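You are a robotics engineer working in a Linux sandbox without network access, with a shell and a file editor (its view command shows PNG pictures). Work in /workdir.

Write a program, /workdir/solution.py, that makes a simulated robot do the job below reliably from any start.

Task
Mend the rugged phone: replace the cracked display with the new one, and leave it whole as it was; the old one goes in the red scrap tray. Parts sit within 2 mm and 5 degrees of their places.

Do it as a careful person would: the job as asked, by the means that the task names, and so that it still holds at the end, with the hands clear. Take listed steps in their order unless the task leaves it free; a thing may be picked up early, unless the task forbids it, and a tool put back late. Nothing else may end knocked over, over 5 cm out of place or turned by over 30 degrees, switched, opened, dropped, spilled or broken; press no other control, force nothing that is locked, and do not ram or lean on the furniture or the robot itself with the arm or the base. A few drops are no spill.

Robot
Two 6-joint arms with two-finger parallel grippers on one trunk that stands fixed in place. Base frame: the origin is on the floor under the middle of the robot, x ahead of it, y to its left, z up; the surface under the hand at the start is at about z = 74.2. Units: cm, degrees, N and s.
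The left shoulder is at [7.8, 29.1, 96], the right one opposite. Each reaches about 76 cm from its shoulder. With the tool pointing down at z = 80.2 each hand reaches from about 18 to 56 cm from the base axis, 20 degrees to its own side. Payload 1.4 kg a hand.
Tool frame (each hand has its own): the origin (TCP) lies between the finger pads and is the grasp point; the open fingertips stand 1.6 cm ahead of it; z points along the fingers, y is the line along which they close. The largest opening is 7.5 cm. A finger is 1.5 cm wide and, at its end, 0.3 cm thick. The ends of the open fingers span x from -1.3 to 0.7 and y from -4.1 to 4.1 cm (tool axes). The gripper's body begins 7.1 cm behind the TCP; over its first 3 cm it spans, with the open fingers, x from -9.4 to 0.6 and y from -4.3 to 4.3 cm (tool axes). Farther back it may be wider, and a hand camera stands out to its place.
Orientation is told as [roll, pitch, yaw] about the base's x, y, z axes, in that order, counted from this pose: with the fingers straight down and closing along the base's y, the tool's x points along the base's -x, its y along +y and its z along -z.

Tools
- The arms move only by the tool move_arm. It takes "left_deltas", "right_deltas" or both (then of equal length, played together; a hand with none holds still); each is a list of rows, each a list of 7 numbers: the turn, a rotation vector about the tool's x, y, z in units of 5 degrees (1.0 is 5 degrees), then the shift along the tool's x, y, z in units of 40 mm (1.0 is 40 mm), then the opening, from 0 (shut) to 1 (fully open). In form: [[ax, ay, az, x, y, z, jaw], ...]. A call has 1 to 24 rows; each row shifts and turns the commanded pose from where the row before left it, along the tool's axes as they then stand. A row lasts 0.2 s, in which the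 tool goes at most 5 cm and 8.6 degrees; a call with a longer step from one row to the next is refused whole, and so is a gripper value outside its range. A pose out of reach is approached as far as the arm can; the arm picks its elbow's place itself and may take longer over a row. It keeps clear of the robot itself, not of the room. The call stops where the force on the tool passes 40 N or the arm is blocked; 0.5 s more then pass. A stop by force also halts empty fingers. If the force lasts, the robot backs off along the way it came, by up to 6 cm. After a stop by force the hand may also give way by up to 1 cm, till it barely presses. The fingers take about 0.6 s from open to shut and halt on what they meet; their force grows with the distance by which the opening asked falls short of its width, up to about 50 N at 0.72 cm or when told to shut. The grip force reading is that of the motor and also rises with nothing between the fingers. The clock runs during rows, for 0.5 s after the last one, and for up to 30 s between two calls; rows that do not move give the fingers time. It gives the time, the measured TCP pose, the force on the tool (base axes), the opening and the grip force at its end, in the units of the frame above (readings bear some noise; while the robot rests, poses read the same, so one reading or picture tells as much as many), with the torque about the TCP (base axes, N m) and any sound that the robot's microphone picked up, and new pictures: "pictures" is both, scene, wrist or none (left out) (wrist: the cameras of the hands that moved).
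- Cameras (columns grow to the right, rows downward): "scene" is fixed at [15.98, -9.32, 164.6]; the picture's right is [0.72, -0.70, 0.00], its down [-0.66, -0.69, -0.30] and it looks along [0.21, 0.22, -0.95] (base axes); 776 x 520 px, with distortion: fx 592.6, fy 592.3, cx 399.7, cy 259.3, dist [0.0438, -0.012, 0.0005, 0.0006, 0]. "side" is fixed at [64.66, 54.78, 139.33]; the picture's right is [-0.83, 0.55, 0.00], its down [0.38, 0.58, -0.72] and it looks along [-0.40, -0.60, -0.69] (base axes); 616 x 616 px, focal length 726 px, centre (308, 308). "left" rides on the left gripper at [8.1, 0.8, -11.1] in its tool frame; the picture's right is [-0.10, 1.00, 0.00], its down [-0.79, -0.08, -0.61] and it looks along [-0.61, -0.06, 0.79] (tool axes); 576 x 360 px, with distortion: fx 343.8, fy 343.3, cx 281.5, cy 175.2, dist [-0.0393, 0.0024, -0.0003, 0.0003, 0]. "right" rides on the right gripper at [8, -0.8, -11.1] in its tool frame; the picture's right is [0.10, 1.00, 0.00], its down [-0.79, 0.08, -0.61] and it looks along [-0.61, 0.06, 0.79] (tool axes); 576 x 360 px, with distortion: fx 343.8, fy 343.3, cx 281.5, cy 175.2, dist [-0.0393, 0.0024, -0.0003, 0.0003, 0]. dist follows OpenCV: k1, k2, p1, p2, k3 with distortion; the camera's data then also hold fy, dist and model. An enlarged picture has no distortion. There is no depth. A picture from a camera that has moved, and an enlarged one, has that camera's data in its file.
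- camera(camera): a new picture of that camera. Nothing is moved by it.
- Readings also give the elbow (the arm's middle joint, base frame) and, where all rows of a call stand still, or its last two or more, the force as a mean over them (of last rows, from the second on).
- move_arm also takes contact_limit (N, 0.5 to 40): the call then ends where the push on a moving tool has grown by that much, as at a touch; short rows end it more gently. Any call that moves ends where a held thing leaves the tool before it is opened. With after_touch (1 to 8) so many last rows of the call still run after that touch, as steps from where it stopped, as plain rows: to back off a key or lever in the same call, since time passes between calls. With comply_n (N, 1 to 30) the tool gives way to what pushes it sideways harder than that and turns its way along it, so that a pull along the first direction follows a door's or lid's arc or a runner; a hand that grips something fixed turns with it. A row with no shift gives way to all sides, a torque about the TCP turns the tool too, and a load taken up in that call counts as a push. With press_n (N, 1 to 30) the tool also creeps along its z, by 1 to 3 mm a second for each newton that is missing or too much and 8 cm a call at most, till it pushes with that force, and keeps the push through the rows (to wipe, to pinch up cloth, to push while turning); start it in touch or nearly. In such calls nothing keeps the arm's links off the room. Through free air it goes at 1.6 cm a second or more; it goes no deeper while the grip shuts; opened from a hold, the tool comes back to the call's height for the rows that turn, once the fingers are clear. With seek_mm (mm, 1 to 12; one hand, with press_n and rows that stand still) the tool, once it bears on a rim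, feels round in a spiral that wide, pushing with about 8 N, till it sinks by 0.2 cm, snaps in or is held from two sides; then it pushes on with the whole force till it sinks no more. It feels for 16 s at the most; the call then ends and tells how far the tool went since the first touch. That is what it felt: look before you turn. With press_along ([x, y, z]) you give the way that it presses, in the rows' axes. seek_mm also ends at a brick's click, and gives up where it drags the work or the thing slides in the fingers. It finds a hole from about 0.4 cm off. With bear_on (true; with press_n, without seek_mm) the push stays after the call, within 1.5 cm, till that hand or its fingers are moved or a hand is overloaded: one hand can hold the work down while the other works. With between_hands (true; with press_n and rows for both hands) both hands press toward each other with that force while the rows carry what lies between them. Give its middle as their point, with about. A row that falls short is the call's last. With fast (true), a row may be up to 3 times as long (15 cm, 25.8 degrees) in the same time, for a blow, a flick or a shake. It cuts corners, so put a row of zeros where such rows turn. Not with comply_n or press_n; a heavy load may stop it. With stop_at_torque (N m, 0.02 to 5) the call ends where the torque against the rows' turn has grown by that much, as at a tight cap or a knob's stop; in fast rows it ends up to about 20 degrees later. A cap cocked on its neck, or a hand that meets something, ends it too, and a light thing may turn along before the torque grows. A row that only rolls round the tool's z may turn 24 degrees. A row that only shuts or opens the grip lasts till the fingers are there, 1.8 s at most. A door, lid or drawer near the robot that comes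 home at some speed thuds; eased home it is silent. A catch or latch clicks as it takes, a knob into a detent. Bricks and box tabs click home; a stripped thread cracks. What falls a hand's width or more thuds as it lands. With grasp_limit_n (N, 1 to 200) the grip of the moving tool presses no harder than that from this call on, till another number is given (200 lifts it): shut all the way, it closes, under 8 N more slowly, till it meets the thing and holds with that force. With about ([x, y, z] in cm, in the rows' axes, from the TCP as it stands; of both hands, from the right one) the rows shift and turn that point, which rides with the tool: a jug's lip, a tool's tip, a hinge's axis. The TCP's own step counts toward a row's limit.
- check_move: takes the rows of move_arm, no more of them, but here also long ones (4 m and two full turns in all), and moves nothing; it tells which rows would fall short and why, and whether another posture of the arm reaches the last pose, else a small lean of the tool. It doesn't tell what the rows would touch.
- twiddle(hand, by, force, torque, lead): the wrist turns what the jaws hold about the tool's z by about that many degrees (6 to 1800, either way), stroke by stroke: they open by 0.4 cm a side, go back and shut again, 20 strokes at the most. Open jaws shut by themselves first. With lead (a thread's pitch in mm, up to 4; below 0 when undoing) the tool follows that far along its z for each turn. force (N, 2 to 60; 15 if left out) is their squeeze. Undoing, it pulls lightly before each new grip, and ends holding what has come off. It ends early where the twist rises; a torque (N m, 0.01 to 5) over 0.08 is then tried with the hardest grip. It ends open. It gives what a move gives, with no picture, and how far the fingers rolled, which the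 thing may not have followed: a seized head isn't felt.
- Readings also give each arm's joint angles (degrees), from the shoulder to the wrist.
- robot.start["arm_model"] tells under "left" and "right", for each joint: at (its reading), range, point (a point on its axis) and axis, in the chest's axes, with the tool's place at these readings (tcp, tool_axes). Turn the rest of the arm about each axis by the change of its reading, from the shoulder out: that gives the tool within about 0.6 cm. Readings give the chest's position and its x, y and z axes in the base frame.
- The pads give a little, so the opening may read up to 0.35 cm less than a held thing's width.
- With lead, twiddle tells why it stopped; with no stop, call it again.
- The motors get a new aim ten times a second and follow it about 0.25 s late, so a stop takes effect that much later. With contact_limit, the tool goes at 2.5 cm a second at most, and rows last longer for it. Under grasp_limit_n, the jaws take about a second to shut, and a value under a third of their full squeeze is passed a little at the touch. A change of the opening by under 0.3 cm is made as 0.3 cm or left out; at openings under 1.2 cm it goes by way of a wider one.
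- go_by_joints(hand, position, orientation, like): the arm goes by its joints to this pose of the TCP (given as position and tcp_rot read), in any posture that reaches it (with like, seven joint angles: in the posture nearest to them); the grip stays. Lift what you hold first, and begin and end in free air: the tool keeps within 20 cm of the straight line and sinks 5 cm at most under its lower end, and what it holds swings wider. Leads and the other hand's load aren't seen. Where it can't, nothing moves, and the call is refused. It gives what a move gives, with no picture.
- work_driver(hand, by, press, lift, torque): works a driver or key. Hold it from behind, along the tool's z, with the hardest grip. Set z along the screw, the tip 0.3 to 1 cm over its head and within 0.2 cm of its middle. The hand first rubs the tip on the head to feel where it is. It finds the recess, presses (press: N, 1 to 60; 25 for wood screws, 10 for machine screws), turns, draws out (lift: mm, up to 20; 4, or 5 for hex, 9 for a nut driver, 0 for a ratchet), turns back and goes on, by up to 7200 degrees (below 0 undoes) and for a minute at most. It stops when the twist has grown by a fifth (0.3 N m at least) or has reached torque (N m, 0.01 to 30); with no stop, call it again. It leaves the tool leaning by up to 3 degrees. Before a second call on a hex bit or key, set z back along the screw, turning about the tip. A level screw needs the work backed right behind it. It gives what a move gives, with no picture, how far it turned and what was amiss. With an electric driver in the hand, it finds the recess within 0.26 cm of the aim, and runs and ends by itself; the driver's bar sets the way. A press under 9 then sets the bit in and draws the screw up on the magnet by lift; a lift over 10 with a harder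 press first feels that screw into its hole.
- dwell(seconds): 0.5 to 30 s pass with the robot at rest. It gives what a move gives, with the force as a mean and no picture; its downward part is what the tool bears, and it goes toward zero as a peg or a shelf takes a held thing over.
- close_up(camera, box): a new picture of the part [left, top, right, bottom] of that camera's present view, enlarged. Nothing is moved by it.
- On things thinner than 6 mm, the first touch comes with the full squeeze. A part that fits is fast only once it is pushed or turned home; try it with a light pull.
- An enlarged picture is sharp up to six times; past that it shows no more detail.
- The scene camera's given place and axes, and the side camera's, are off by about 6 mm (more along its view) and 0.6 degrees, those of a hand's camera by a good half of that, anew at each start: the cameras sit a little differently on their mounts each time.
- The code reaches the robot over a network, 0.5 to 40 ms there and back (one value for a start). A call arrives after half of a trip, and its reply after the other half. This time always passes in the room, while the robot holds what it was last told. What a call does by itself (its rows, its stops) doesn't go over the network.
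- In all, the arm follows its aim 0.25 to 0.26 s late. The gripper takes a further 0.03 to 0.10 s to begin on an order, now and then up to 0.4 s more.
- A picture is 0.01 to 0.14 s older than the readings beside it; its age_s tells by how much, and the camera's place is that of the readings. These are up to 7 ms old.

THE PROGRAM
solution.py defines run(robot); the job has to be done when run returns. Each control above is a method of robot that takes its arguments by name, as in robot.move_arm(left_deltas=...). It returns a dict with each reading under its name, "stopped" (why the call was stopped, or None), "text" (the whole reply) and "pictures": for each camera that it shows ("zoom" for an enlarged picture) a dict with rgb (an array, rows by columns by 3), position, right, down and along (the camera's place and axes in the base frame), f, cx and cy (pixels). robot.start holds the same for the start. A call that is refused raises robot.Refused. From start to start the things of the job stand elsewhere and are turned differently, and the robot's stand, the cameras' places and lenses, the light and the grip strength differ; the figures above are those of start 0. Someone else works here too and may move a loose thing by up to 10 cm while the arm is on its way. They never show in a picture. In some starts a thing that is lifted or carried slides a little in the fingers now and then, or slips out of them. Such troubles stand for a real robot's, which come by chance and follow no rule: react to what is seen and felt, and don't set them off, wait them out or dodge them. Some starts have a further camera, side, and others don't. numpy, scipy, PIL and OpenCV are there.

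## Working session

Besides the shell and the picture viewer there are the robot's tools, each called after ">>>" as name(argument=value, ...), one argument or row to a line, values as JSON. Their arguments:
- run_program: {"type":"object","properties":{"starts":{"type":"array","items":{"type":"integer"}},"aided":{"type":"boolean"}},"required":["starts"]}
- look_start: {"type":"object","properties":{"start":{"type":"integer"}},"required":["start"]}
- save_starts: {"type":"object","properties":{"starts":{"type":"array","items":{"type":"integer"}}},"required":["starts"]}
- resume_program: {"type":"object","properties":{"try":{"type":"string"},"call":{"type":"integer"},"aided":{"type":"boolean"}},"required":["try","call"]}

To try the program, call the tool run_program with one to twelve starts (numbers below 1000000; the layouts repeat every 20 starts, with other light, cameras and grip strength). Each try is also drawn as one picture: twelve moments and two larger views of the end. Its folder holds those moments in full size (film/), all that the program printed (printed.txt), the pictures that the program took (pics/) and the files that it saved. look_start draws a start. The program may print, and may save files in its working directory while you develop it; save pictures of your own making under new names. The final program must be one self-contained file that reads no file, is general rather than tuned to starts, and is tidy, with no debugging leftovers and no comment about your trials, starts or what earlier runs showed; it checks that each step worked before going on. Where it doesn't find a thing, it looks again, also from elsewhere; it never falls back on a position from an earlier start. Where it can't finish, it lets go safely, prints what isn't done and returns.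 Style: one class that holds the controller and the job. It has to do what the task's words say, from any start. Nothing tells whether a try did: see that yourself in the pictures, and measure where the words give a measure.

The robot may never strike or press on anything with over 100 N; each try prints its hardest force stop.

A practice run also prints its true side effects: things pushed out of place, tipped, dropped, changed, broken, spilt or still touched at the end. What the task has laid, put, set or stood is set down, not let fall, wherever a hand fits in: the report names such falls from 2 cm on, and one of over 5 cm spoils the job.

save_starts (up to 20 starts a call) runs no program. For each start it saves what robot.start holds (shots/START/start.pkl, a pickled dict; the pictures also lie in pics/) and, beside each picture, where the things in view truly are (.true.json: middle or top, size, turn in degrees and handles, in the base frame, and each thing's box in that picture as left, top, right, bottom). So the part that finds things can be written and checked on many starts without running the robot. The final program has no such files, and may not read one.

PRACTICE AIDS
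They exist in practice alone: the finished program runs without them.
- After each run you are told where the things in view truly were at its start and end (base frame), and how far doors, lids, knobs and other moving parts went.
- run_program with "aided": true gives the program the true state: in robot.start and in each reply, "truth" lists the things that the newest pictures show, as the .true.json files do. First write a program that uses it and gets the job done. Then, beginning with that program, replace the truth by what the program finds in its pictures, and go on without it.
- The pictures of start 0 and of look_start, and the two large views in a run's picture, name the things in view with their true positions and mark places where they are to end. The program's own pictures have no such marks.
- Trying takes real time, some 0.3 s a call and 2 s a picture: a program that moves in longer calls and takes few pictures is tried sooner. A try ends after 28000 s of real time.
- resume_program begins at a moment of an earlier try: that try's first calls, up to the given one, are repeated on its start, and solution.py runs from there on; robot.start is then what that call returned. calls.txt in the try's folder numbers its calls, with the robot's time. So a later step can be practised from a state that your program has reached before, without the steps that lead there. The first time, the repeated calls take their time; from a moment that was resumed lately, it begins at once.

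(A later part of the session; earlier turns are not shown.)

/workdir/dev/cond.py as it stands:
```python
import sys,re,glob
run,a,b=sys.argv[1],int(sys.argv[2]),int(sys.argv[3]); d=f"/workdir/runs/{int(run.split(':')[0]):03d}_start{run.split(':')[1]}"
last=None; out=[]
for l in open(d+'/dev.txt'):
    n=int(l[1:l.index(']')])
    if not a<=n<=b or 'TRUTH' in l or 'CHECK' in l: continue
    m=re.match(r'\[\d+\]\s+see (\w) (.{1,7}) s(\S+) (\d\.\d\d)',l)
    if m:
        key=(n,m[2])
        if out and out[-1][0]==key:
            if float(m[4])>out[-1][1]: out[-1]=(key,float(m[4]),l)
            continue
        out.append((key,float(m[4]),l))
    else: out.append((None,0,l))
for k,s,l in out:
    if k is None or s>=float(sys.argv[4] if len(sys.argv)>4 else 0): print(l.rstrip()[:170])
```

>>> run_program(
  starts=[147,148,149,150,151,152,153,154,155,156,157,158],
)

```text
start 147: the program ran to its end; ended at 1134 s after 1035 calls; force stops 0; side effects: none; picture: runs/072_start147/film.png
truly, at the start (base frame, cm): rugged phone body middle [48.0, 4.5, 76.3], turned -90.0 degrees; new display middle [45.5, 20.0, 75.5], turned -59.0 degrees; phone bezel middle [48.0, 4.5, 77.0], turned -90.0 degrees; orange bumper middle [54.6, 4.5, 77.1], turned -90.0 degrees; grey bumper middle [41.4, 4.5, 77.1], turned -90.0 degrees; cracked display middle [48.0, 4.5, 76.8], turned -90.0 degrees; scrap top [48.0, -18.0, 74.6], turned -90.0 degrees; screen rest middle [45.5, 20.0, 74.7], turned -62.0 degrees; red scrap tray middle [48.0, -18.0, 75.4], turned -90.0 degrees; purple cloth middle [46.8, -43.2, 75.5], its own corners [[50.0, -36.5, 74.2], [43.7, -41.9, 74.1], [41.2, -53.6, 74.1], [57.6, -42.1, 74.1]], 25% lying open; leaflet middle [72.8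, 1.8, 87.5], turned -104.0 degrees
truly, at the end (base frame, cm): rugged phone body middle [48.0, 4.5, 76.3], turned -90.0 degrees; new display middle [48.0, 4.5, 76.8], turned -90.0 degrees; phone bezel middle [48.0, 4.5, 77.0], turned -89.0 degrees; orange bumper middle [51.4, 30.4, 75.0], turned -90.0 degrees; grey bumper middle [34.7, 25.1, 74.9], turned -90.0 degrees; cracked display middle [47.9, -18.0, 74.8], turned -90.0 degrees; scrap top [48.0, -18.0, 74.6], turned -90.0 degrees; purple cloth middle [46.8, -43.2, 75.5], its own corners [[50.0, -36.5, 74.2], [43.7, -41.9, 74.1], [41.2, -53.6, 74.1], [57.6, -42.1, 74.1]], 25% lying open; red scrap tray middle [48.0, -18.0, 75.4], turned -90.0 degrees; screen rest middle [45.5, 20.0, 74.7], turned -62.0 degrees
0 ok ; 6 ok ; 10 right ok ; 16 left ok ; 23 ok ; 29 grey bumper ok ; 91 orange bumper ok ; 143 bezel ok ; 199 near bracket ok ; 227 far bracket ok ; 254 cracked display ok ; 294 new display ok ; 332 far bracket ok ; 370 near bracket ok ; 408 bezel ok ; Trouble: stopped in row 2 (left hand): the arm was blocked; the commanded pose is now the measured one.
Trouble: the orange bumper does not go into its seat.
Trouble: the orange bumper was not where it had been.
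Trouble: the orange bumper is nowhere to be seen.
Trouble: the orange bumper was not where it had been.
Trouble: the orange bumper was not where it had been.
Trouble: the orange bumper was not where it had been.
Trouble: the orange bumper was not where it had been.
Trouble: the orange bumper was not where it had been.
459 orange bumper FAILED 8; 1030 ok ; Not done: fit the orange bumper, fit the grey bumper.
calls 1035 t 1133.7

start 148: the program ran to its end; ended at 636 s after 503 calls; force stops 0; side effects: none; picture: runs/072_start148/film.png
truly, at the start (base frame, cm): rugged phone body middle [38.0, 14.5, 76.3], turned -90.0 degrees; new display middle [39.9, 35.7, 75.5], turned -52.0 degrees; phone bezel middle [38.0, 14.5, 77.0], turned -90.0 degrees; orange bumper middle [44.6, 14.5, 77.1], turned -90.0 degrees; grey bumper middle [31.3, 14.5, 77.1], turned -90.0 degrees; cracked display middle [38.0, 14.5, 76.8], turned -90.0 degrees; scrap top [38.0, -8.0, 74.6], turned -90.0 degrees; red scrap tray middle [38.0, -8.0, 75.4], turned -90.0 degrees; screen rest middle [39.9, 35.7, 74.7], turned -55.0 degrees; leaflet middle [63.0, 27.2, 87.5], turned -97.0 degrees; purple cloth middle [36.8, -33.2, 75.5], its own corners [[40.0, -26.5, 74.2], [33.8, -31.9, 74.1], [31.2, -43.6, 74.1], [47.6, -32.1, 74.1]], 25% lying open
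truly, at the end (base frame, cm): rugged phone body middle [38.0, 14.5, 76.3], turned -90.0 degrees; new display middle [38.0, 14.5, 76.8], turned -90.0 degrees; display bracket middle [44.0, 14.6, 76.9], turned -90.0 degrees; phone bezel middle [38.0, 14.5, 77.0], turned -90.0 degrees; orange bumper middle [44.7, 14.5, 77.1], turned -90.0 degrees; grey bumper middle [31.4, 14.5, 77.1], turned -91.0 degrees; cracked display middle [38.1, -8.0, 74.8], turned -90.0 degrees; scrap top [38.0, -8.0, 74.6], turned -90.0 degrees; purple cloth middle [36.8, -33.2, 75.5], its own corners [[40.0, -26.5, 74.2], [33.8, -31.9, 74.1], [31.2, -43.6, 74.1], [47.6, -32.1, 74.1]], 25% lying open; screen rest middle [39.9, 35.7, 74.7], turned -56.0 degrees; red scrap tray middle [38.0, -8.0, 75.4], turned -90.0 degrees; leaflet middle [63.0, 27.2, 87.5], turned -97.0 degrees
0 ok ; 6 ok ; 10 right ok ; 16 left ok ; 23 ok ; 33 grey bumper ok ; 85 orange bumper ok ; 134 bezel ok ; 194 near bracket ok ; 219 far bracket ok ; 247 cracked display ok ; 279 new display ok ; 314 far bracket ok ; 356 near bracket ok ; 387 bezel ok ; 432 orange bumper ok ; 464 grey bumper ok ; 498 ok ; The phone is mended.
calls 503 t 636.2

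start 149: the program ran to its end; ended at 833 s after 742 calls; force stops 0; side effects: none; picture: runs/072_start149/film.png
truly, at the start (base frame, cm): rugged phone body middle [38.0, 14.5, 76.3], turned -90.0 degrees; new display middle [35.7, 26.8, 75.5], turned -117.0 degrees; phone bezel middle [38.0, 14.5, 77.0], turned -90.0 degrees; orange bumper middle [44.6, 14.5, 77.1], turned -90.0 degrees; grey bumper middle [31.3, 14.5, 77.1], turned -90.0 degrees; cracked display middle [38.0, 14.5, 76.8], turned -90.0 degrees; scrap top [38.0, -8.0, 74.6], turned -90.0 degrees; screen rest middle [35.7, 26.8, 74.7], turned -120.0 degrees; red scrap tray middle [38.0, -8.0, 75.4], turned -90.0 degrees; leaflet middle [59.9, 18.3, 87.5], turned -87.0 degrees; purple cloth middle [36.8, -33.2, 75.5], its own corners [[40.0, -26.5, 74.2], [33.8, -31.9, 74.1], [31.2, -43.6, 74.1], [47.6, -32.1, 74.1]], 25% lying open
truly, at the end (base frame, cm): rugged phone body middle [38.0, 14.5, 76.3], turned -90.0 degrees; new display middle [38.0, 14.5, 76.8], turned -90.0 degrees; display bracket middle [43.9, 14.5, 76.9], turned -90.0 degrees; phone bezel middle [38.0, 14.5, 77.0], turned -90.0 degrees; orange bumper middle [44.6, 14.5, 77.1], turned -90.0 degrees; grey bumper middle [31.3, 14.5, 77.1], turned -90.0 degrees; cracked display middle [38.3, -7.8, 74.8], turned -90.0 degrees; scrap top [38.0, -8.0, 74.6], turned -90.0 degrees; purple cloth middle [36.8, -33.2, 75.5], its own corners [[40.0, -26.5, 74.2], [33.8, -31.9, 74.1], [31.2, -43.6, 74.1], [47.6, -32.1, 74.1]], 25% lying open; screen rest middle [35.7, 26.8, 74.7], turned -120.0 degrees; red scrap tray middle [38.0, -8.0, 75.4], turned -90.0 degrees; leaflet middle [60.3, 18.2, 87.5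], turned -87.0 degrees
0 ok ; 6 ok ; 10 right ok ; 16 left ok ; 23 ok ; 33 grey bumper ok ; 91 orange bumper ok ; 150 bezel ok ; 213 near bracket ok ; 237 far bracket ok ; 265 cracked display ok ; 293 new display ok ; 349 far bracket ok ; 430 near bracket ok ; Trouble: the bezel did not snap in.
486 bezel ok 1; 647 orange bumper ok ; 694 grey bumper ok ; 737 ok ; The phone is mended.
calls 742 t 833.4

start 150: the program ran to its end; ended at 1029 s after 835 calls; force stops 0; side effects: none; picture: runs/072_start150/film.png
truly, at the start (base frame, cm): rugged phone body middle [43.0, 4.5, 76.3], turned -90.0 degrees; new display middle [46.6, 19.2, 75.5], turned -111.0 degrees; phone bezel middle [43.0, 4.5, 77.0], turned -90.0 degrees; orange bumper middle [49.6, 4.5, 77.1], turned -90.0 degrees; grey bumper middle [36.4, 4.5, 77.1], turned -90.0 degrees; cracked display middle [43.0, 4.5, 76.8], turned -90.0 degrees; scrap top [43.0, -18.0, 74.6], turned -90.0 degrees; red scrap tray middle [43.0, -18.0, 75.4], turned -90.0 degrees; screen rest middle [46.6, 19.2, 74.7], turned -114.0 degrees; purple cloth middle [41.8, -43.2, 75.5], its own corners [[45.0, -36.5, 74.2], [38.7, -41.9, 74.1], [36.2, -53.6, 74.1], [52.6, -42.1, 74.1]], 25% lying open; leaflet middle [71.8, -4.6, 87.5], turned -73.0 degrees
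truly, at the end (base frame, cm): rugged phone body middle [43.0, 4.5, 76.3], turned -90.0 degrees; new display middle [43.0, 4.5, 76.8], turned -90.0 degrees; display bracket middle [37.1, 4.5, 76.9], turned -90.0 degrees; display bracket middle [49.0, 4.4, 76.9], turned -90.0 degrees; phone bezel middle [43.0, 4.5, 77.0], turned -90.0 degrees; orange bumper middle [49.7, 4.5, 77.1], turned -90.0 degrees; grey bumper middle [36.4, 4.5, 77.1], turned -90.0 degrees; cracked display middle [43.0, -18.2, 74.8], turned -89.0 degrees; scrap top [43.0, -18.0, 74.6], turned -90.0 degrees; purple cloth middle [41.8, -43.2, 75.5], its own corners [[45.0, -36.5, 74.2], [38.7, -41.9, 74.1], [36.2, -53.6, 74.1], [52.6, -42.1, 74.1]], 25% lying open; red scrap tray middle [43.0, -18.0, 75.4], turned -90.0 degrees; screen rest middle [46.6, 19.2, 74.7], turned -115.0 degrees
0 ok ; 6 ok ; 10 right ok ; 16 left ok ; 23 ok ; 29 grey bumper ok ; 86 orange bumper ok ; 142 bezel ok ; Trouble: stopped in row 2 (left hand): the held thing left the tool; the commanded pose is now the measured one.
199 near bracket ok 1; Trouble: the far bracket was not where it had been.
Trouble: the left arm cannot reach that far.
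242 far bracket ok 2; 335 cracked display ok ; Trouble: stopped in row 4 (left hand): the held thing left the tool; the commanded pose is now the measured one.
371 new display ok 1; 477 far bracket ok ; Trouble: the near bracket was not where it had been.
544 near bracket ok 1; 699 bezel ok ; 746 orange bumper ok ; 791 grey bumper ok ; 830 ok ; The phone is mended.
calls 835 t 1029.0

start 151: the program ran to its end; ended at 644 s after 524 calls; force stops 0; side effects: none; picture: runs/072_start151/film.png
truly, at the start (base frame, cm): rugged phone body middle [43.0, 9.5, 76.3], turned -90.0 degrees; new display middle [51.0, 28.5, 75.5], turned -51.0 degrees; phone bezel middle [43.0, 9.5, 77.0], turned -90.0 degrees; orange bumper middle [49.6, 9.5, 77.1], turned -90.0 degrees; grey bumper middle [36.4, 9.5, 77.1], turned -90.0 degrees; cracked display middle [43.0, 9.5, 76.8], turned -90.0 degrees; scrap top [43.0, -13.0, 74.6], turned -90.0 degrees; red scrap tray middle [43.0, -13.0, 75.4], turned -90.0 degrees; screen rest middle [51.0, 28.5, 74.7], turned -54.0 degrees; leaflet middle [66.0, -3.4, 87.5], turned -97.0 degrees; purple cloth middle [41.8, -38.2, 75.5], its own corners [[45.0, -31.5, 74.2], [38.7, -36.9, 74.1], [36.2, -48.6, 74.1], [52.6, -37.1, 74.1]], 25% lying open
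truly, at the end (base frame, cm): rugged phone body middle [43.0, 9.5, 76.3], turned -90.0 degrees; new display middle [43.0, 9.5, 76.8], turned -90.0 degrees; display bracket middle [49.0, 9.6, 76.9], turned -90.0 degrees; display bracket middle [37.1, 9.5, 76.9], turned -89.0 degrees; phone bezel middle [43.0, 9.5, 77.0], turned -90.0 degrees; orange bumper middle [49.7, 9.5, 77.1], turned -90.0 degrees; grey bumper middle [36.4, 9.5, 77.1], turned -90.0 degrees; cracked display middle [43.0, -13.1, 74.8], turned -90.0 degrees; scrap top [43.0, -13.0, 74.6], turned -90.0 degrees; purple cloth middle [41.8, -38.2, 75.5], its own corners [[45.0, -31.5, 74.2], [38.7, -36.9, 74.1], [36.2, -48.6, 74.1], [52.6, -37.1, 74.1]], 25% lying open; screen rest middle [51.0, 28.5, 74.7], turned -54.0 degrees; red scrap tray middle [43.0, -13.0, 75.4], turned -90.0 degrees
0 ok ; 6 ok ; 10 right ok ; 16 left ok ; 23 ok ; 29 grey bumper ok ; 80 orange bumper ok ; 129 bezel ok ; 182 near bracket ok ; 207 far bracket ok ; 232 cracked display ok ; 270 new display ok ; 317 far bracket ok ; 357 near bracket ok ; 396 bezel ok ; 439 orange bumper ok ; 483 grey bumper ok ; 519 ok ; The phone is mended.
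calls 524 t 643.9

start 152: the program ran to its end; ended at 752 s after 620 calls; force stops 0; side effects: none; picture: runs/072_start152/film.png
truly, at the start (base frame, cm): rugged phone body middle [48.0, 14.5, 76.3], turned -90.0 degrees; new display middle [35.9, 26.8, 75.5], turned -120.0 degrees; phone bezel middle [48.0, 14.5, 77.0], turned -90.0 degrees; orange bumper middle [54.6, 14.5, 77.1], turned -90.0 degrees; grey bumper middle [41.3, 14.5, 77.1], turned -90.0 degrees; cracked display middle [48.0, 14.5, 76.8], turned -90.0 degrees; scrap top [48.0, -8.0, 74.6], turned -90.0 degrees; screen rest middle [35.9, 26.8, 74.7], turned -123.0 degrees; red scrap tray middle [48.0, -8.0, 75.4], turned -90.0 degrees; purple cloth middle [46.8, -33.2, 75.5], its own corners [[50.0, -26.5, 74.2], [43.8, -31.9, 74.1], [41.2, -43.6, 74.1], [57.6, -32.1, 74.1]], 25% lying open
truly, at the end (base frame, cm): rugged phone body middle [48.0, 14.5, 76.3], turned -90.0 degrees; new display middle [48.1, 14.5, 76.8], turned -90.0 degrees; display bracket middle [54.1, 14.5, 76.9], turned -90.0 degrees; display bracket middle [42.1, 14.5, 76.9], turned -90.0 degrees; phone bezel middle [48.0, 14.5, 77.0], turned -90.0 degrees; orange bumper middle [54.7, 14.5, 77.1], turned -90.0 degrees; grey bumper middle [41.4, 14.5, 77.1], turned -90.0 degrees; cracked display middle [48.4, -8.2, 74.8], turned -90.0 degrees; scrap top [48.0, -8.0, 74.6], turned -90.0 degrees; screen rest middle [35.9, 26.8, 74.7], turned -123.0 degrees; purple cloth middle [46.8, -33.2, 75.5], its own corners [[50.0, -26.5, 74.2], [43.8, -31.9, 74.1], [41.2, -43.6, 74.1], [57.6, -32.1, 74.1]], 25% lying open; red scrap tray middle [48.0, -8.0, 75.4], turned -90.0 degrees
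0 ok ; 6 ok ; 10 right ok ; 16 left ok ; 23 ok ; 33 grey bumper ok ; 83 orange bumper ok ; 136 bezel ok ; Trouble: stopped in row 9 (left hand): the held thing left the tool; the commanded pose is now the measured one.
205 near bracket ok 1; 271 far bracket ok ; 301 cracked display ok ; 330 new display ok ; 369 far bracket ok ; 405 near bracket ok ; 440 bezel ok ; 502 orange bumper ok ; 580 grey bumper ok ; 615 ok ; The phone is mended.
calls 620 t 751.9

start 153: the program ran to its end; ended at 733 s after 622 calls; force stops 0; side effects: none; picture: runs/072_start153/film.png
truly, at the start (base frame, cm): rugged phone body middle [43.0, 19.5, 76.3], turned -90.0 degrees; new display middle [32.9, 32.8, 75.5], turned -74.0 degrees; phone bezel middle [43.0, 19.5, 77.0], turned -90.0 degrees; orange bumper middle [49.6, 19.5, 77.1], turned -90.0 degrees; grey bumper middle [36.4, 19.5, 77.1], turned -90.0 degrees; cracked display middle [43.0, 19.5, 76.8], turned -90.0 degrees; scrap top [43.0, -3.0, 74.6], turned -90.0 degrees; red scrap tray middle [43.0, -3.0, 75.4], turned -90.0 degrees; screen rest middle [32.9, 32.8, 74.7], turned -77.0 degrees; purple cloth middle [41.8, -28.2, 75.5], its own corners [[45.0, -21.5, 74.2], [38.7, -26.9, 74.1], [36.2, -38.6, 74.1], [52.6, -27.1, 74.1]], 25% lying open
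truly, at the end (base frame, cm): rugged phone body middle [43.0, 19.5, 76.3], turned -90.0 degrees; new display middle [43.0, 19.4, 76.8], turned -90.0 degrees; display bracket middle [49.0, 19.4, 76.9], turned -89.0 degrees; display bracket middle [37.0, 19.4, 76.9], turned -90.0 degrees; phone bezel middle [43.0, 19.5, 77.0], turned -90.0 degrees; orange bumper middle [49.6, 19.5, 77.1], turned -89.0 degrees; grey bumper middle [36.3, 19.5, 77.1], turned -89.0 degrees; cracked display middle [43.2, -2.9, 74.8], turned -90.0 degrees; scrap top [43.0, -3.0, 74.6], turned -90.0 degrees; screen rest middle [32.9, 32.8, 74.7], turned -77.0 degrees; purple cloth middle [41.8, -28.2, 75.5], its own corners [[45.0, -21.5, 74.2], [38.7, -26.9, 74.1], [36.2, -38.6, 74.1], [52.6, -27.1, 74.1]], 25% lying open; red scrap tray middle [43.0, -3.0, 75.4], turned -90.0 degrees
0 ok ; 6 ok ; 10 right ok ; 16 left ok ; 25 ok ; 35 grey bumper ok ; 91 orange bumper ok ; 142 bezel ok ; 201 near bracket ok ; 228 far bracket ok ; 258 cracked display ok ; 287 new display ok ; 332 far bracket ok ; 404 near bracket ok ; 474 bezel ok ; 522 orange bumper ok ; 575 grey bumper ok ; 617 ok ; The phone is mended.
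calls 622 t 733.0

start 154: the program ran to its end; ended at 663 s after 554 calls; force stops 0; side effects: none; picture: runs/072_start154/film.png
truly, at the start (base frame, cm): rugged phone body middle [43.0, 9.5, 76.3], turned -90.0 degrees; new display middle [45.7, 27.4, 75.5], turned -77.0 degrees; phone bezel middle [43.0, 9.5, 77.0], turned -90.0 degrees; orange bumper middle [49.6, 9.5, 77.1], turned -90.0 degrees; grey bumper middle [36.4, 9.5, 77.1], turned -90.0 degrees; cracked display middle [43.0, 9.5, 76.8], turned -90.0 degrees; scrap top [43.0, -13.0, 74.6], turned -90.0 degrees; red scrap tray middle [43.0, -13.0, 75.4], turned -90.0 degrees; screen rest middle [45.7, 27.4, 74.7], turned -80.0 degrees; purple cloth middle [41.8, -38.2, 75.5], its own corners [[45.0, -31.5, 74.2], [38.7, -36.9, 74.1], [36.2, -48.6, 74.1], [52.6, -37.1, 74.1]], 25% lying open
truly, at the end (base frame, cm): rugged phone body middle [43.0, 9.5, 76.3], turned -90.0 degrees; new display middle [43.0, 9.5, 76.8], turned -90.0 degrees; display bracket middle [49.0, 9.5, 76.9], turned -90.0 degrees; phone bezel middle [43.0, 9.5, 77.0], turned -90.0 degrees; orange bumper middle [49.6, 9.5, 77.1], turned -89.0 degrees; grey bumper middle [36.3, 9.5, 77.1], turned -90.0 degrees; cracked display middle [43.3, -13.3, 74.8], turned -90.0 degrees; scrap top [43.0, -13.0, 74.6], turned -90.0 degrees; purple cloth middle [41.8, -38.2, 75.5], its own corners [[45.0, -31.5, 74.2], [38.7, -36.9, 74.1], [36.2, -48.6, 74.1], [52.6, -37.1, 74.1]], 25% lying open; screen rest middle [45.7, 27.4, 74.7], turned -80.0 degrees; red scrap tray middle [43.0, -13.0, 75.4], turned -90.0 degrees
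0 ok ; 6 ok ; 10 right ok ; 16 left ok ; 23 ok ; 33 grey bumper ok ; 89 orange bumper ok ; 137 bezel ok ; 195 near bracket ok ; 223 far bracket ok ; 253 cracked display ok ; 279 new display ok ; 326 far bracket ok ; 389 near bracket ok ; 421 bezel ok ; 473 orange bumper ok ; 513 grey bumper ok ; 549 ok ; The phone is mended.
calls 554 t 663.1

start 155: the program ran to its end; ended at 654 s after 543 calls; force stops 0; side effects: none; picture: runs/072_start155/film.png
truly, at the start (base frame, cm): rugged phone body middle [38.0, 4.5, 76.3], turned -90.0 degrees; new display middle [38.8, 16.9, 75.5], turned -63.0 degrees; phone bezel middle [38.0, 4.5, 77.0], turned -90.0 degrees; orange bumper middle [44.6, 4.5, 77.1], turned -90.0 degrees; grey bumper middle [31.4, 4.5, 77.1], turned -90.0 degrees; cracked display middle [38.0, 4.5, 76.8], turned -90.0 degrees; scrap top [38.0, -18.0, 74.6], turned -90.0 degrees; screen rest middle [38.8, 16.9, 74.7], turned -66.0 degrees; red scrap tray middle [38.0, -18.0, 75.4], turned -90.0 degrees; purple cloth middle [36.8, -43.2, 75.5], its own corners [[40.0, -36.5, 74.2], [33.7, -41.9, 74.1], [31.2, -53.6, 74.1], [47.6, -42.1, 74.1]], 25% lying open; leaflet middle [69.7, 0.6, 87.5], turned -88.0 degrees
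truly, at the end (base frame, cm): rugged phone body middle [38.0, 4.5, 76.3], turned -90.0 degrees; new display middle [38.0, 4.5, 76.8], turned -90.0 degrees; display bracket middle [44.0, 4.6, 76.9], turned -90.0 degrees; display bracket middle [32.0, 4.5, 76.9], turned -90.0 degrees; phone bezel middle [38.0, 4.5, 77.0], turned -90.0 degrees; orange bumper middle [44.7, 4.5, 77.1], turned -90.0 degrees; grey bumper middle [31.4, 4.5, 77.1], turned -90.0 degrees; cracked display middle [38.3, -18.1, 74.8], turned -90.0 degrees; scrap top [38.0, -18.0, 74.6], turned -90.0 degrees; purple cloth middle [36.8, -43.2, 75.5], its own corners [[40.0, -36.5, 74.2], [33.7, -41.9, 74.1], [31.2, -53.6, 74.1], [47.6, -42.1, 74.1]], 25% lying open; red scrap tray middle [38.0, -18.0, 75.4], turned -90.0 degrees; screen rest middle [38.8, 16.9, 74.7], turned -66.0 degrees
0 ok ; 6 ok ; 10 right ok ; 18 left ok ; 25 ok ; 35 grey bumper ok ; 88 orange bumper ok ; 139 bezel ok ; 201 near bracket ok ; 228 far bracket ok ; 253 cracked display ok ; 306 new display ok ; 341 far bracket ok ; 381 near bracket ok ; 417 bezel ok ; 466 orange bumper ok ; 501 grey bumper ok ; 538 ok ; The phone is mended.
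calls 543 t 653.6

start 156: the program ran to its end; ended at 690 s after 591 calls; force stops 0; side effects: none; picture: runs/072_start156/film.png
truly, at the start (base frame, cm): rugged phone body middle [38.0, 9.5, 76.3], turned -90.0 degrees; new display middle [38.7, 29.2, 75.5], turned -49.0 degrees; phone bezel middle [38.0, 9.5, 77.0], turned -90.0 degrees; orange bumper middle [44.6, 9.5, 77.1], turned -90.0 degrees; grey bumper middle [31.3, 9.5, 77.1], turned -90.0 degrees; cracked display middle [38.0, 9.5, 76.8], turned -90.0 degrees; scrap top [38.0, -13.0, 74.6], turned -90.0 degrees; red scrap tray middle [38.0, -13.0, 75.4], turned -90.0 degrees; screen rest middle [38.7, 29.2, 74.7], turned -52.0 degrees; leaflet middle [63.3, -1.5, 87.5], turned -99.0 degrees; purple cloth middle [36.8, -38.2, 75.5], its own corners [[40.0, -31.5, 74.2], [33.8, -36.9, 74.1], [31.2, -48.6, 74.1], [47.6, -37.1, 74.1]], 25% lying open
truly, at the end (base frame, cm): rugged phone body middle [38.0, 9.5, 76.3], turned -90.0 degrees; new display middle [37.9, 9.5, 76.8], turned -90.0 degrees; display bracket middle [43.9, 9.5, 76.9], turned -90.0 degrees; phone bezel middle [38.0, 9.5, 77.0], turned -90.0 degrees; orange bumper middle [44.6, 9.5, 77.1], turned -89.0 degrees; grey bumper middle [31.3, 9.5, 77.1], turned -90.0 degrees; cracked display middle [38.0, -13.1, 74.8], turned -91.0 degrees; scrap top [38.0, -13.0, 74.6], turned -90.0 degrees; purple cloth middle [36.8, -38.2, 75.5], its own corners [[40.0, -31.5, 74.2], [33.8, -36.9, 74.1], [31.2, -48.6, 74.1], [47.6, -37.1, 74.1]], 25% lying open; screen rest middle [38.7, 29.2, 74.7], turned -52.0 degrees; red scrap tray middle [38.0, -13.0, 75.4], turned -90.0 degrees
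0 ok ; 6 ok ; 10 right ok ; 16 left ok ; 24 ok ; 34 grey bumper ok ; 91 orange bumper ok ; 149 bezel ok ; 208 near bracket ok ; 234 far bracket ok ; 266 cracked display ok ; 301 new display ok ; 353 far bracket ok ; 399 near bracket ok ; 440 bezel ok ; 494 orange bumper ok ; 546 grey bumper ok ; 586 ok ; The phone is mended.
calls 591 t 690.2

start 157: the program ran to its end; ended at 756 s after 645 calls; force stops 0; side effects: none; picture: runs/072_start157/film.png
truly, at the start (base frame, cm): rugged phone body middle [43.0, 9.5, 76.3], turned -90.0 degrees; new display middle [44.5, 28.4, 75.5], turned -79.0 degrees; phone bezel middle [43.0, 9.5, 77.0], turned -90.0 degrees; orange bumper middle [49.6, 9.5, 77.1], turned -90.0 degrees; grey bumper middle [36.4, 9.5, 77.1], turned -90.0 degrees; cracked display middle [43.0, 9.5, 76.8], turned -90.0 degrees; scrap top [43.0, -13.0, 74.6], turned -90.0 degrees; red scrap tray middle [43.0, -13.0, 75.4], turned -90.0 degrees; screen rest middle [44.5, 28.4, 74.7], turned -82.0 degrees; purple cloth middle [41.8, -38.2, 75.5], its own corners [[45.0, -31.5, 74.2], [38.7, -36.9, 74.1], [36.2, -48.6, 74.1], [52.6, -37.1, 74.1]], 25% lying open; leaflet middle [69.3, 16.0, 87.5], turned -90.0 degrees
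truly, at the end (base frame, cm): rugged phone body middle [43.0, 9.5, 76.3], turned -90.0 degrees; new display middle [43.0, 9.5, 76.8], turned -90.0 degrees; display bracket middle [49.0, 9.5, 76.9], turned -90.0 degrees; phone bezel middle [43.0, 9.5, 77.0], turned -90.0 degrees; orange bumper middle [49.6, 9.5, 77.1], turned -90.0 degrees; grey bumper middle [36.3, 9.5, 77.1], turned -90.0 degrees; cracked display middle [42.7, -13.3, 74.8], turned -90.0 degrees; scrap top [43.0, -13.0, 74.6], turned -90.0 degrees; purple cloth middle [41.8, -38.2, 75.5], its own corners [[45.0, -31.5, 74.2], [38.7, -36.9, 74.1], [36.2, -48.6, 74.1], [52.6, -37.1, 74.1]], 25% lying open; screen rest middle [44.5, 28.4, 74.7], turned -82.0 degrees; red scrap tray middle [43.0, -13.0, 75.4], turned -90.0 degrees
0 ok ; 6 ok ; 10 right ok ; 16 left ok ; 23 ok ; 29 grey bumper ok ; 82 orange bumper ok ; 133 bezel ok ; Trouble: stopped in row 6 (left hand): the held thing left the tool; the commanded pose is now the measured one.
190 near bracket ok 1; 285 far bracket ok ; 318 cracked display ok ; 358 new display ok ; 421 far bracket ok ; 477 near bracket ok ; 515 bezel ok ; 562 orange bumper ok ; 599 grey bumper ok ; 640 ok ; The phone is mended.
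calls 645 t 756.4

start 158: the program ran to its end; ended at 648 s after 515 calls; force stops 0; side effects: none; picture: runs/072_start158/film.png
truly, at the start (base frame, cm): rugged phone body middle [38.0, 4.5, 76.3], turned -90.0 degrees; new display middle [27.8, 15.9, 75.5], turned -53.0 degrees; phone bezel middle [38.0, 4.5, 77.0], turned -90.0 degrees; orange bumper middle [44.6, 4.5, 77.1], turned -90.0 degrees; grey bumper middle [31.4, 4.5, 77.1], turned -90.0 degrees; cracked display middle [38.0, 4.5, 76.8], turned -90.0 degrees; scrap top [38.0, -18.0, 74.6], turned -90.0 degrees; screen rest middle [27.8, 15.9, 74.7], turned -56.0 degrees; red scrap tray middle [38.0, -18.0, 75.4], turned -90.0 degrees; leaflet middle [59.9, 3.2, 87.5], turned -88.0 degrees; purple cloth middle [36.8, -43.2, 75.5], its own corners [[40.0, -36.5, 74.2], [33.7, -41.9, 74.1], [31.2, -53.6, 74.1], [47.6, -42.1, 74.1]], 25% lying open
truly, at the end (base frame, cm): rugged phone body middle [38.0, 4.5, 76.3], turned -90.0 degrees; new display middle [38.0, 4.6, 76.8], turned -90.0 degrees; display bracket middle [43.9, 4.6, 76.9], turned -90.0 degrees; display bracket middle [22.1, -3.2, 74.4], turned -73.0 degrees; phone bezel middle [37.6, 26.6, 74.5], turned -90.0 degrees; orange bumper middle [37.2, 16.4, 74.9], turned -90.0 degrees; grey bumper middle [41.4, 16.0, 74.9], turned -89.0 degrees; cracked display middle [38.7, -18.1, 74.8], turned -90.0 degrees; scrap top [38.0, -18.0, 74.6], turned -90.0 degrees; purple cloth middle [36.8, -43.2, 75.5], its own corners [[40.0, -36.5, 74.2], [33.7, -41.9, 74.1], [31.2, -53.6, 74.1], [47.6, -42.1, 74.1]], 25% lying open; red scrap tray middle [38.0, -18.0, 75.4], turned -90.0 degrees; screen rest middle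 [27.8, 15.9, 74.7], turned -56.0 degrees
0 ok ; 6 ok ; 10 right ok ; 16 left ok ; 23 ok ; 33 grey bumper ok ; 90 orange bumper ok ; 142 bezel ok ; 200 near bracket ok ; 227 far bracket ok ; Trouble: stopped in row 7 (right hand): the held thing left the tool; the commanded pose is now the measured one.
258 cracked display ok 1; 323 new display ok ; 369 far bracket ok ; Trouble: the near bracket was not where it had been.
Trouble: the near bracket is out of reach.
Trouble: the near bracket is out of reach.
Trouble: the near bracket is out of reach.
Trouble: the near bracket is out of reach.
Trouble: the near bracket is out of reach.
Trouble: the near bracket is out of reach.
Trouble: the near bracket is out of reach.
Trouble: the near bracket is out of reach.
416 near bracket FAILED 8; 510 ok ; Not done: fit the near bracket, fit the bezel, fit the orange bumper, fit the grey bumper.
calls 515 t 648.2
```

```bash
cd /workdir; python3 dev/cond.py 72:147 455 720 .3 | grep -v "see l fixture" | head -120
```

```text
[456] HEARD snap
[457]   press bezel True [ 0.01 -0.01  0.1  -0.11  0.02  0.72]
[459]    see l bezel s0 0.99
[459]   sits bezel True [ 0. -0.  0. -0. -0.  0.] []
[459] =====  orange bumper t=563
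[464]    see l orange  s2 1.00 orang[-0.1  -0.06 -0.09  0.05 -0.09 -0.39]
[466]    see l orange  s0.6 1.00 orang[-0.03 -0.07  0.03  0.04 -0.22 -0.  ]
[470]    see l orange  s0 0.93 orang[-0.06 -0.    0.14  0.02 -0.08 -0.06]
[475]   grasp orange bumper w=6.33 lean 25 held [-0.08  0.    0.03  0.53 -0.17  0.  ]
[477]    see l orange  s0.4 0.73 orang[-0.23  0.    0.16 -0.12 -0.18  0.08]
[477]   measure_hold orange bumper [ 0.75 -0.    1.83]
[480]    see l orange  s0.8 0.70 orang[-0.07 -0.    0.05 -0.03 -0.12  0.03]
[485]    see l orange  s0 0.70
[498]    see l orange  s0.8 0.69 orang[-0.06 -0.01  0.04 -0.02 -0.14  0.03]
[498]   align orange bumper [0.35 0.  ] -> [0.38 0.02]
[499]   lower orange bumper [ 0.14  0.11  0.31  0.94  0.19 -0.01]
[508]   press orange bumper False [-0.18 -0.06  0.47 -0.28 -0.41 -0.05]
[513]    see l orange  s0 0.72
[513]   align orange bumper [0.35 0.  ] -> [0.33 0.07]
[514]   lower orange bumper [0.19 0.15 0.6  0.64 0.41 0.18]
[523]   press orange bumper False [-0.25 -0.04  0.12 -0.31 -0.16 -0.19]
[528]    see l orange  s0.8 0.70 orang[-0.04 -0.01  0.03 -0.03 -0.14  0.04]
[528]   align orange bumper [0.42 0.  ] -> [0.43 0.06]
[529]   lower orange bumper [0.23 0.17 0.39 0.82 0.56 0.19]
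[538]   press orange bumper False [-0.18  0.01  0.11 -0.2  -0.19 -0.1 ]
[541]    see l orange  s0 0.75
[541]   align orange bumper [0.28 0.  ] -> [ 0.28 -0.02]
[542]   lower orange bumper [ 0.15  0.05  0.65  0.32  0.39 -0.18]
[550] STOPPED stopped in row 2 (left hand): the arm was blocked; the commanded pose is now the measured one
[552] TROUBLE in command stopped in row 2 (left hand): the arm was blocked; the commanded pose is now the measured one
[566]    see l orange  s1.3 1.00 orang[ 0.48  0.16  0.19  0.05 -0.17  0.74]
[566]   lay orange bumper [55.2  29.2  74.2   0.06] -> [55.5  29.44 74.39  0.89]
[570]    see l orange  s2 0.98 orang[-0.1   0.01 -0.14  0.06 -0.13 -0.06]
[572]    see l orange  s0.6 1.00 orang[-0.1  -0.16 -0.09  0.06 -0.23 -0.08]
[575]    see l orange  s0 0.90 orang[-0.15 -0.02  0.1   0.02 -0.07 -0.05]
[578]   grasp orange bumper w=6.33 lean 25 held [-0.06  0.   -0.07  0.2  -0.62  0.  ]
[580]    see l orange  s0.4 0.73 orang[-0.1   0.    0.27  0.05 -0.15 -0.03]
[580]   measure_hold orange bumper [ 0.61 -0.    1.88]
[583]    see l orange  s0.8 0.70 orang[-0.08 -0.    0.05  0.05 -0.12 -0.01]
[589]    see l orange  s0.8 0.70 orang[-0.07 -0.01  0.04  0.05 -0.13 -0.01]
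[592]    see l orange  s0.8 0.72 orang[-0.08 -0.01  0.05  0.04 -0.13 -0.  ]
[592]   align orange bumper [0.35 0.  ] -> [ 0.38 -0.02]
[593]   lower orange bumper [0.11 0.12 0.29 0.9  0.51 0.18]
[602]   press orange bumper False [-0.21 -0.07  0.11 -0.41 -0.41 -0.18]
[608]    see l orange  s0.8 0.70 orang[-0.05 -0.01  0.03  0.02 -0.13 -0.  ]
[613]    see l orange  s0 0.69
[613]   align orange bumper [0.35 0.  ] -> [0.29 0.02]
[614]   lower orange bumper [0.23 0.09 0.9  0.02 0.25 0.49]
[623]   press orange bumper False [-0.21 -0.07  0.13 -0.29 -0.13 -0.07]
[627]    see l orange  s0 0.72
[627]   align orange bumper [0.42 0.  ] -> [ 0.39 -0.05]
[628]   lower orange bumper [ 0.11  0.12  0.16  0.82  0.99 -0.17]
[637]   press orange bumper False [-0.18 -0.02  0.12 -0.19 -0.02 -0.05]
[640]    see l orange  s0 0.69
[642]    see l orange  s0 0.72
[642]   align orange bumper [0.28 0.  ] -> [ 0.29 -0.01]
[643]   lower orange bumper [ 0.04  0.12  0.28  0.31  0.62 -0.05]
[652]   press orange bumper False [-0.16  0.03  0.15 -0.32 -0.37 -0.12]
[657]    see l orange  s0.8 0.75 orang[ 0.05  0.01 -0.03  0.01 -0.25  0.02]
[657]   align orange bumper [ 0.35 -0.07] -> [ 0.39 -0.01]
[658]   lower orange bumper [0.25 0.08 0.65 0.49 0.21 0.15]
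[667]   press orange bumper False [-0.2   0.08  0.12 -0.27 -0.22  0.04]
[680]    see l orange  s0.8 0.77 orang[ 0.05  0.01 -0.03 -0.01 -0.26  0.03]
[685]    see l orange  s0.8 0.76 orang[ 0.08  0.01 -0.05  0.01 -0.3   0.04]
[685]   align orange bumper [0.35 0.07] -> [0.38 0.05]
[686]   lower orange bumper [0.2  0.15 0.48 0.6  0.11 0.2 ]
[695]   press orange bumper False [-0.28  0.08  0.06 -0.13  0.04 -0.05]
[701]    see l orange  s0.8 0.76 orang[ 0.08  0.01 -0.05  0.02 -0.28  0.03]
[701]   align orange bumper [0.49 0.  ] -> [ 0.49 -0.  ]
[702]   lower orange bumper [0.27 0.12 0.34 0.58 0.46 0.14]
[711]   press orange bumper False [-0.15  0.02  0.13 -0.24 -0.17 -0.15]
[717]    see l orange  s0.8 0.76 orang[ 0.09  0.01 -0.05 -0.   -0.29  0.04]
[717]   align orange bumper [0.21 0.  ] -> [ 0.28 -0.02]
[718]   lower orange bumper [ 0.12  0.07  0.41  0.58  0.28 -0.42]
```

```bash
cd /workdir; python3 dev/cond.py 72:158 200 230 2;  python3 dev/cond.py 72:158 414 470 .3 | head -50; echo; python3 dev/cond.py 72:149 486 650 2
```

```text
[200]   lay bezel [37.8  28.6  74.2  -0.29] -> [37.76 28.76 73.89 -0.49]
[200] =====  near bracket t=301
[215]   grasp near bracket w=4.31 lean 0 held [-0.08  0.    0.03  0.13  0.1   0.  ]
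[227]   lay near bracket [30.6  -3.8  74.2  -0.29] -> [30.54 -3.7  74.52  0.16]
[227] =====  far bracket t=329
[415]    see l fixture s0.8 0.95 slack[-0.13 -0.06 -0.3   0.03 -0.01  0.06] far b[-0.08  0.05  0.07 -0.   -0.04  0.12]
[415]    see l far bra s0 0.95
[415]   sits far bracket True [-0.08  0.05  0.07 -0.   -0.04  0.12] []
[416] =====  near bracket t=515
[422]   lose near bracket [30.54 -3.7  74.2   0.16]
[422] TROUBLE in expect the near bracket was not where it had been
[429]    see s near br s1.5 0.81 near [ 0.04  0.01 -0.64 -0.31  0.89  2.16]
[433]    see l near br s2 1.00 near [-0.88 -0.23 -0.38 -1.4   4.21 -0.7 ]
[433]   inspect near bracket 1.00 [21.08 -2.49 73.85 16.54]
[433]   seek near bracket [21.08 -2.49 73.85 16.54] tilt [-1.74  5.09]
[433] TROUBLE in take the near bracket is out of reach
[440]    see s near br s1.5 0.81 near [ 0.04  0.01 -0.65 -0.12  1.01  2.17]
[444]    see l near br s2 0.96 near [-0.91 -0.25 -0.39 -1.19  5.07 -0.62]
[444]   inspect near bracket 0.96 [21.05 -2.52 73.84 16.62]
[444]   seek near bracket [21.05 -2.52 73.84 16.62] tilt [-1.33  6.07]
[444] TROUBLE in take the near bracket is out of reach
[451]    see s near br s1.5 0.80 near [ 0.04  0.01 -0.63 -0.26  1.55  2.17]
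[455]    see l near br s2 0.99 near [-0.84 -0.27 -0.41 -0.91  4.44 -0.59]
[455]   inspect near bracket 0.99 [21.11 -2.52 73.83 16.64]
[455]   seek near bracket [21.11 -2.52 73.83 16.64] tilt [-1.19  5.99]
[455] TROUBLE in take the near bracket is out of reach
[462]    see s near br s1.5 0.80 near [ 0.04  0.01 -0.66 -0.14  0.68  2.17]
[466]    see l near br s2 0.99 near [-0.87 -0.21 -0.39 -0.04  4.39 -0.38]
[466]   inspect near bracket 0.99 [21.08 -2.47 73.83 16.79]
[466]   seek near bracket [21.08 -2.47 73.83 16.79] tilt [-0.19  5.07]
[466] TROUBLE in take the near bracket is out of reach

[486] =====  bezel t=588
[504]   grasp bezel w=5.92 lean -0 held [-0.2   0.   -0.09  0.37  0.23  0.  ]
[506]   measure_hold bezel [-3.84  0.    1.8 ]
[516]   align bezel [0. 0.] -> [-0.01  0.06]
[517]   lower bezel [-0.12  0.07  0.05  0.47 -0.09 -0.09]
[518]   sits bezel False [-0.02 -0.02  0.39  0.19 -0.32 -0.03] [0]
[521]   align bezel [0. 0.] -> [ 0.03 -0.07]
[522]   lower bezel [-0.05 -0.03 -0.01 -0.08  0.28 -0.11]
[523]   sits bezel True [-0.02 -0.01  0.11 -0.08  0.07 -0.09] [0]
[527]   sits bezel True [-0.02 -0.    0.09 -0.18  0.4  -0.07] []
[528]   grip w=5.02
[542]   press bezel False [-0.02 -0.    0.09 -0.18  0.4  -0.07]
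[543] TROUBLE in mount the bezel did not snap in
[565]   grasp bezel w=5.92 lean 0 held [-0.05  0.    0.03 -0.27  0.01 -0.  ]
[577]   lay bezel [37.2  37.6  74.2   0.41] -> [36.71 37.68 74.27  1.1 ]
[581]   sits far bracket True [-0.07 -0.    0.08  0.02 -0.04 -0.24] []
[585]   sits near bracket True [-0.06  0.02  0.08  0.01 -0.02 -0.36] []
[602]   grasp bezel w=5.92 lean -1 held [-0.03  0.    0.04  0.24  0.56  0.  ]
[604]   measure_hold bezel [-3.95 -0.    1.6 ]
[618]   align bezel [0. 0.] -> [0.04 0.02]
[619]   lower bezel [-0.16  0.05  0.24  0.33 -0.26  0.06]
[620]   sits bezel False [-0.08 -0.02  0.47  0.21 -0.47  0.12] [0]
[624]   align bezel [0. 0.] -> [ 0.03 -0.  ]
[625]   lower bezel [-0.16  0.01 -0.04  0.44  0.1  -0.2 ]
[626]   sits bezel True [-0.02  0.01  0.14  0.38 -0.16 -0.08] [0]
[630]   sits bezel True [-0.01  0.01  0.11 -0.11  0.2  -0.06] []
[631]   grip w=5.02
[644] HEARD snap
[645]   press bezel True [-0.01  0.01  0.11 -0.11  0.2  -0.06]
[647]   sits bezel True [ 0.  0.  0. -0. -0. -0.] []
[647] =====  orange bumper t=742
```

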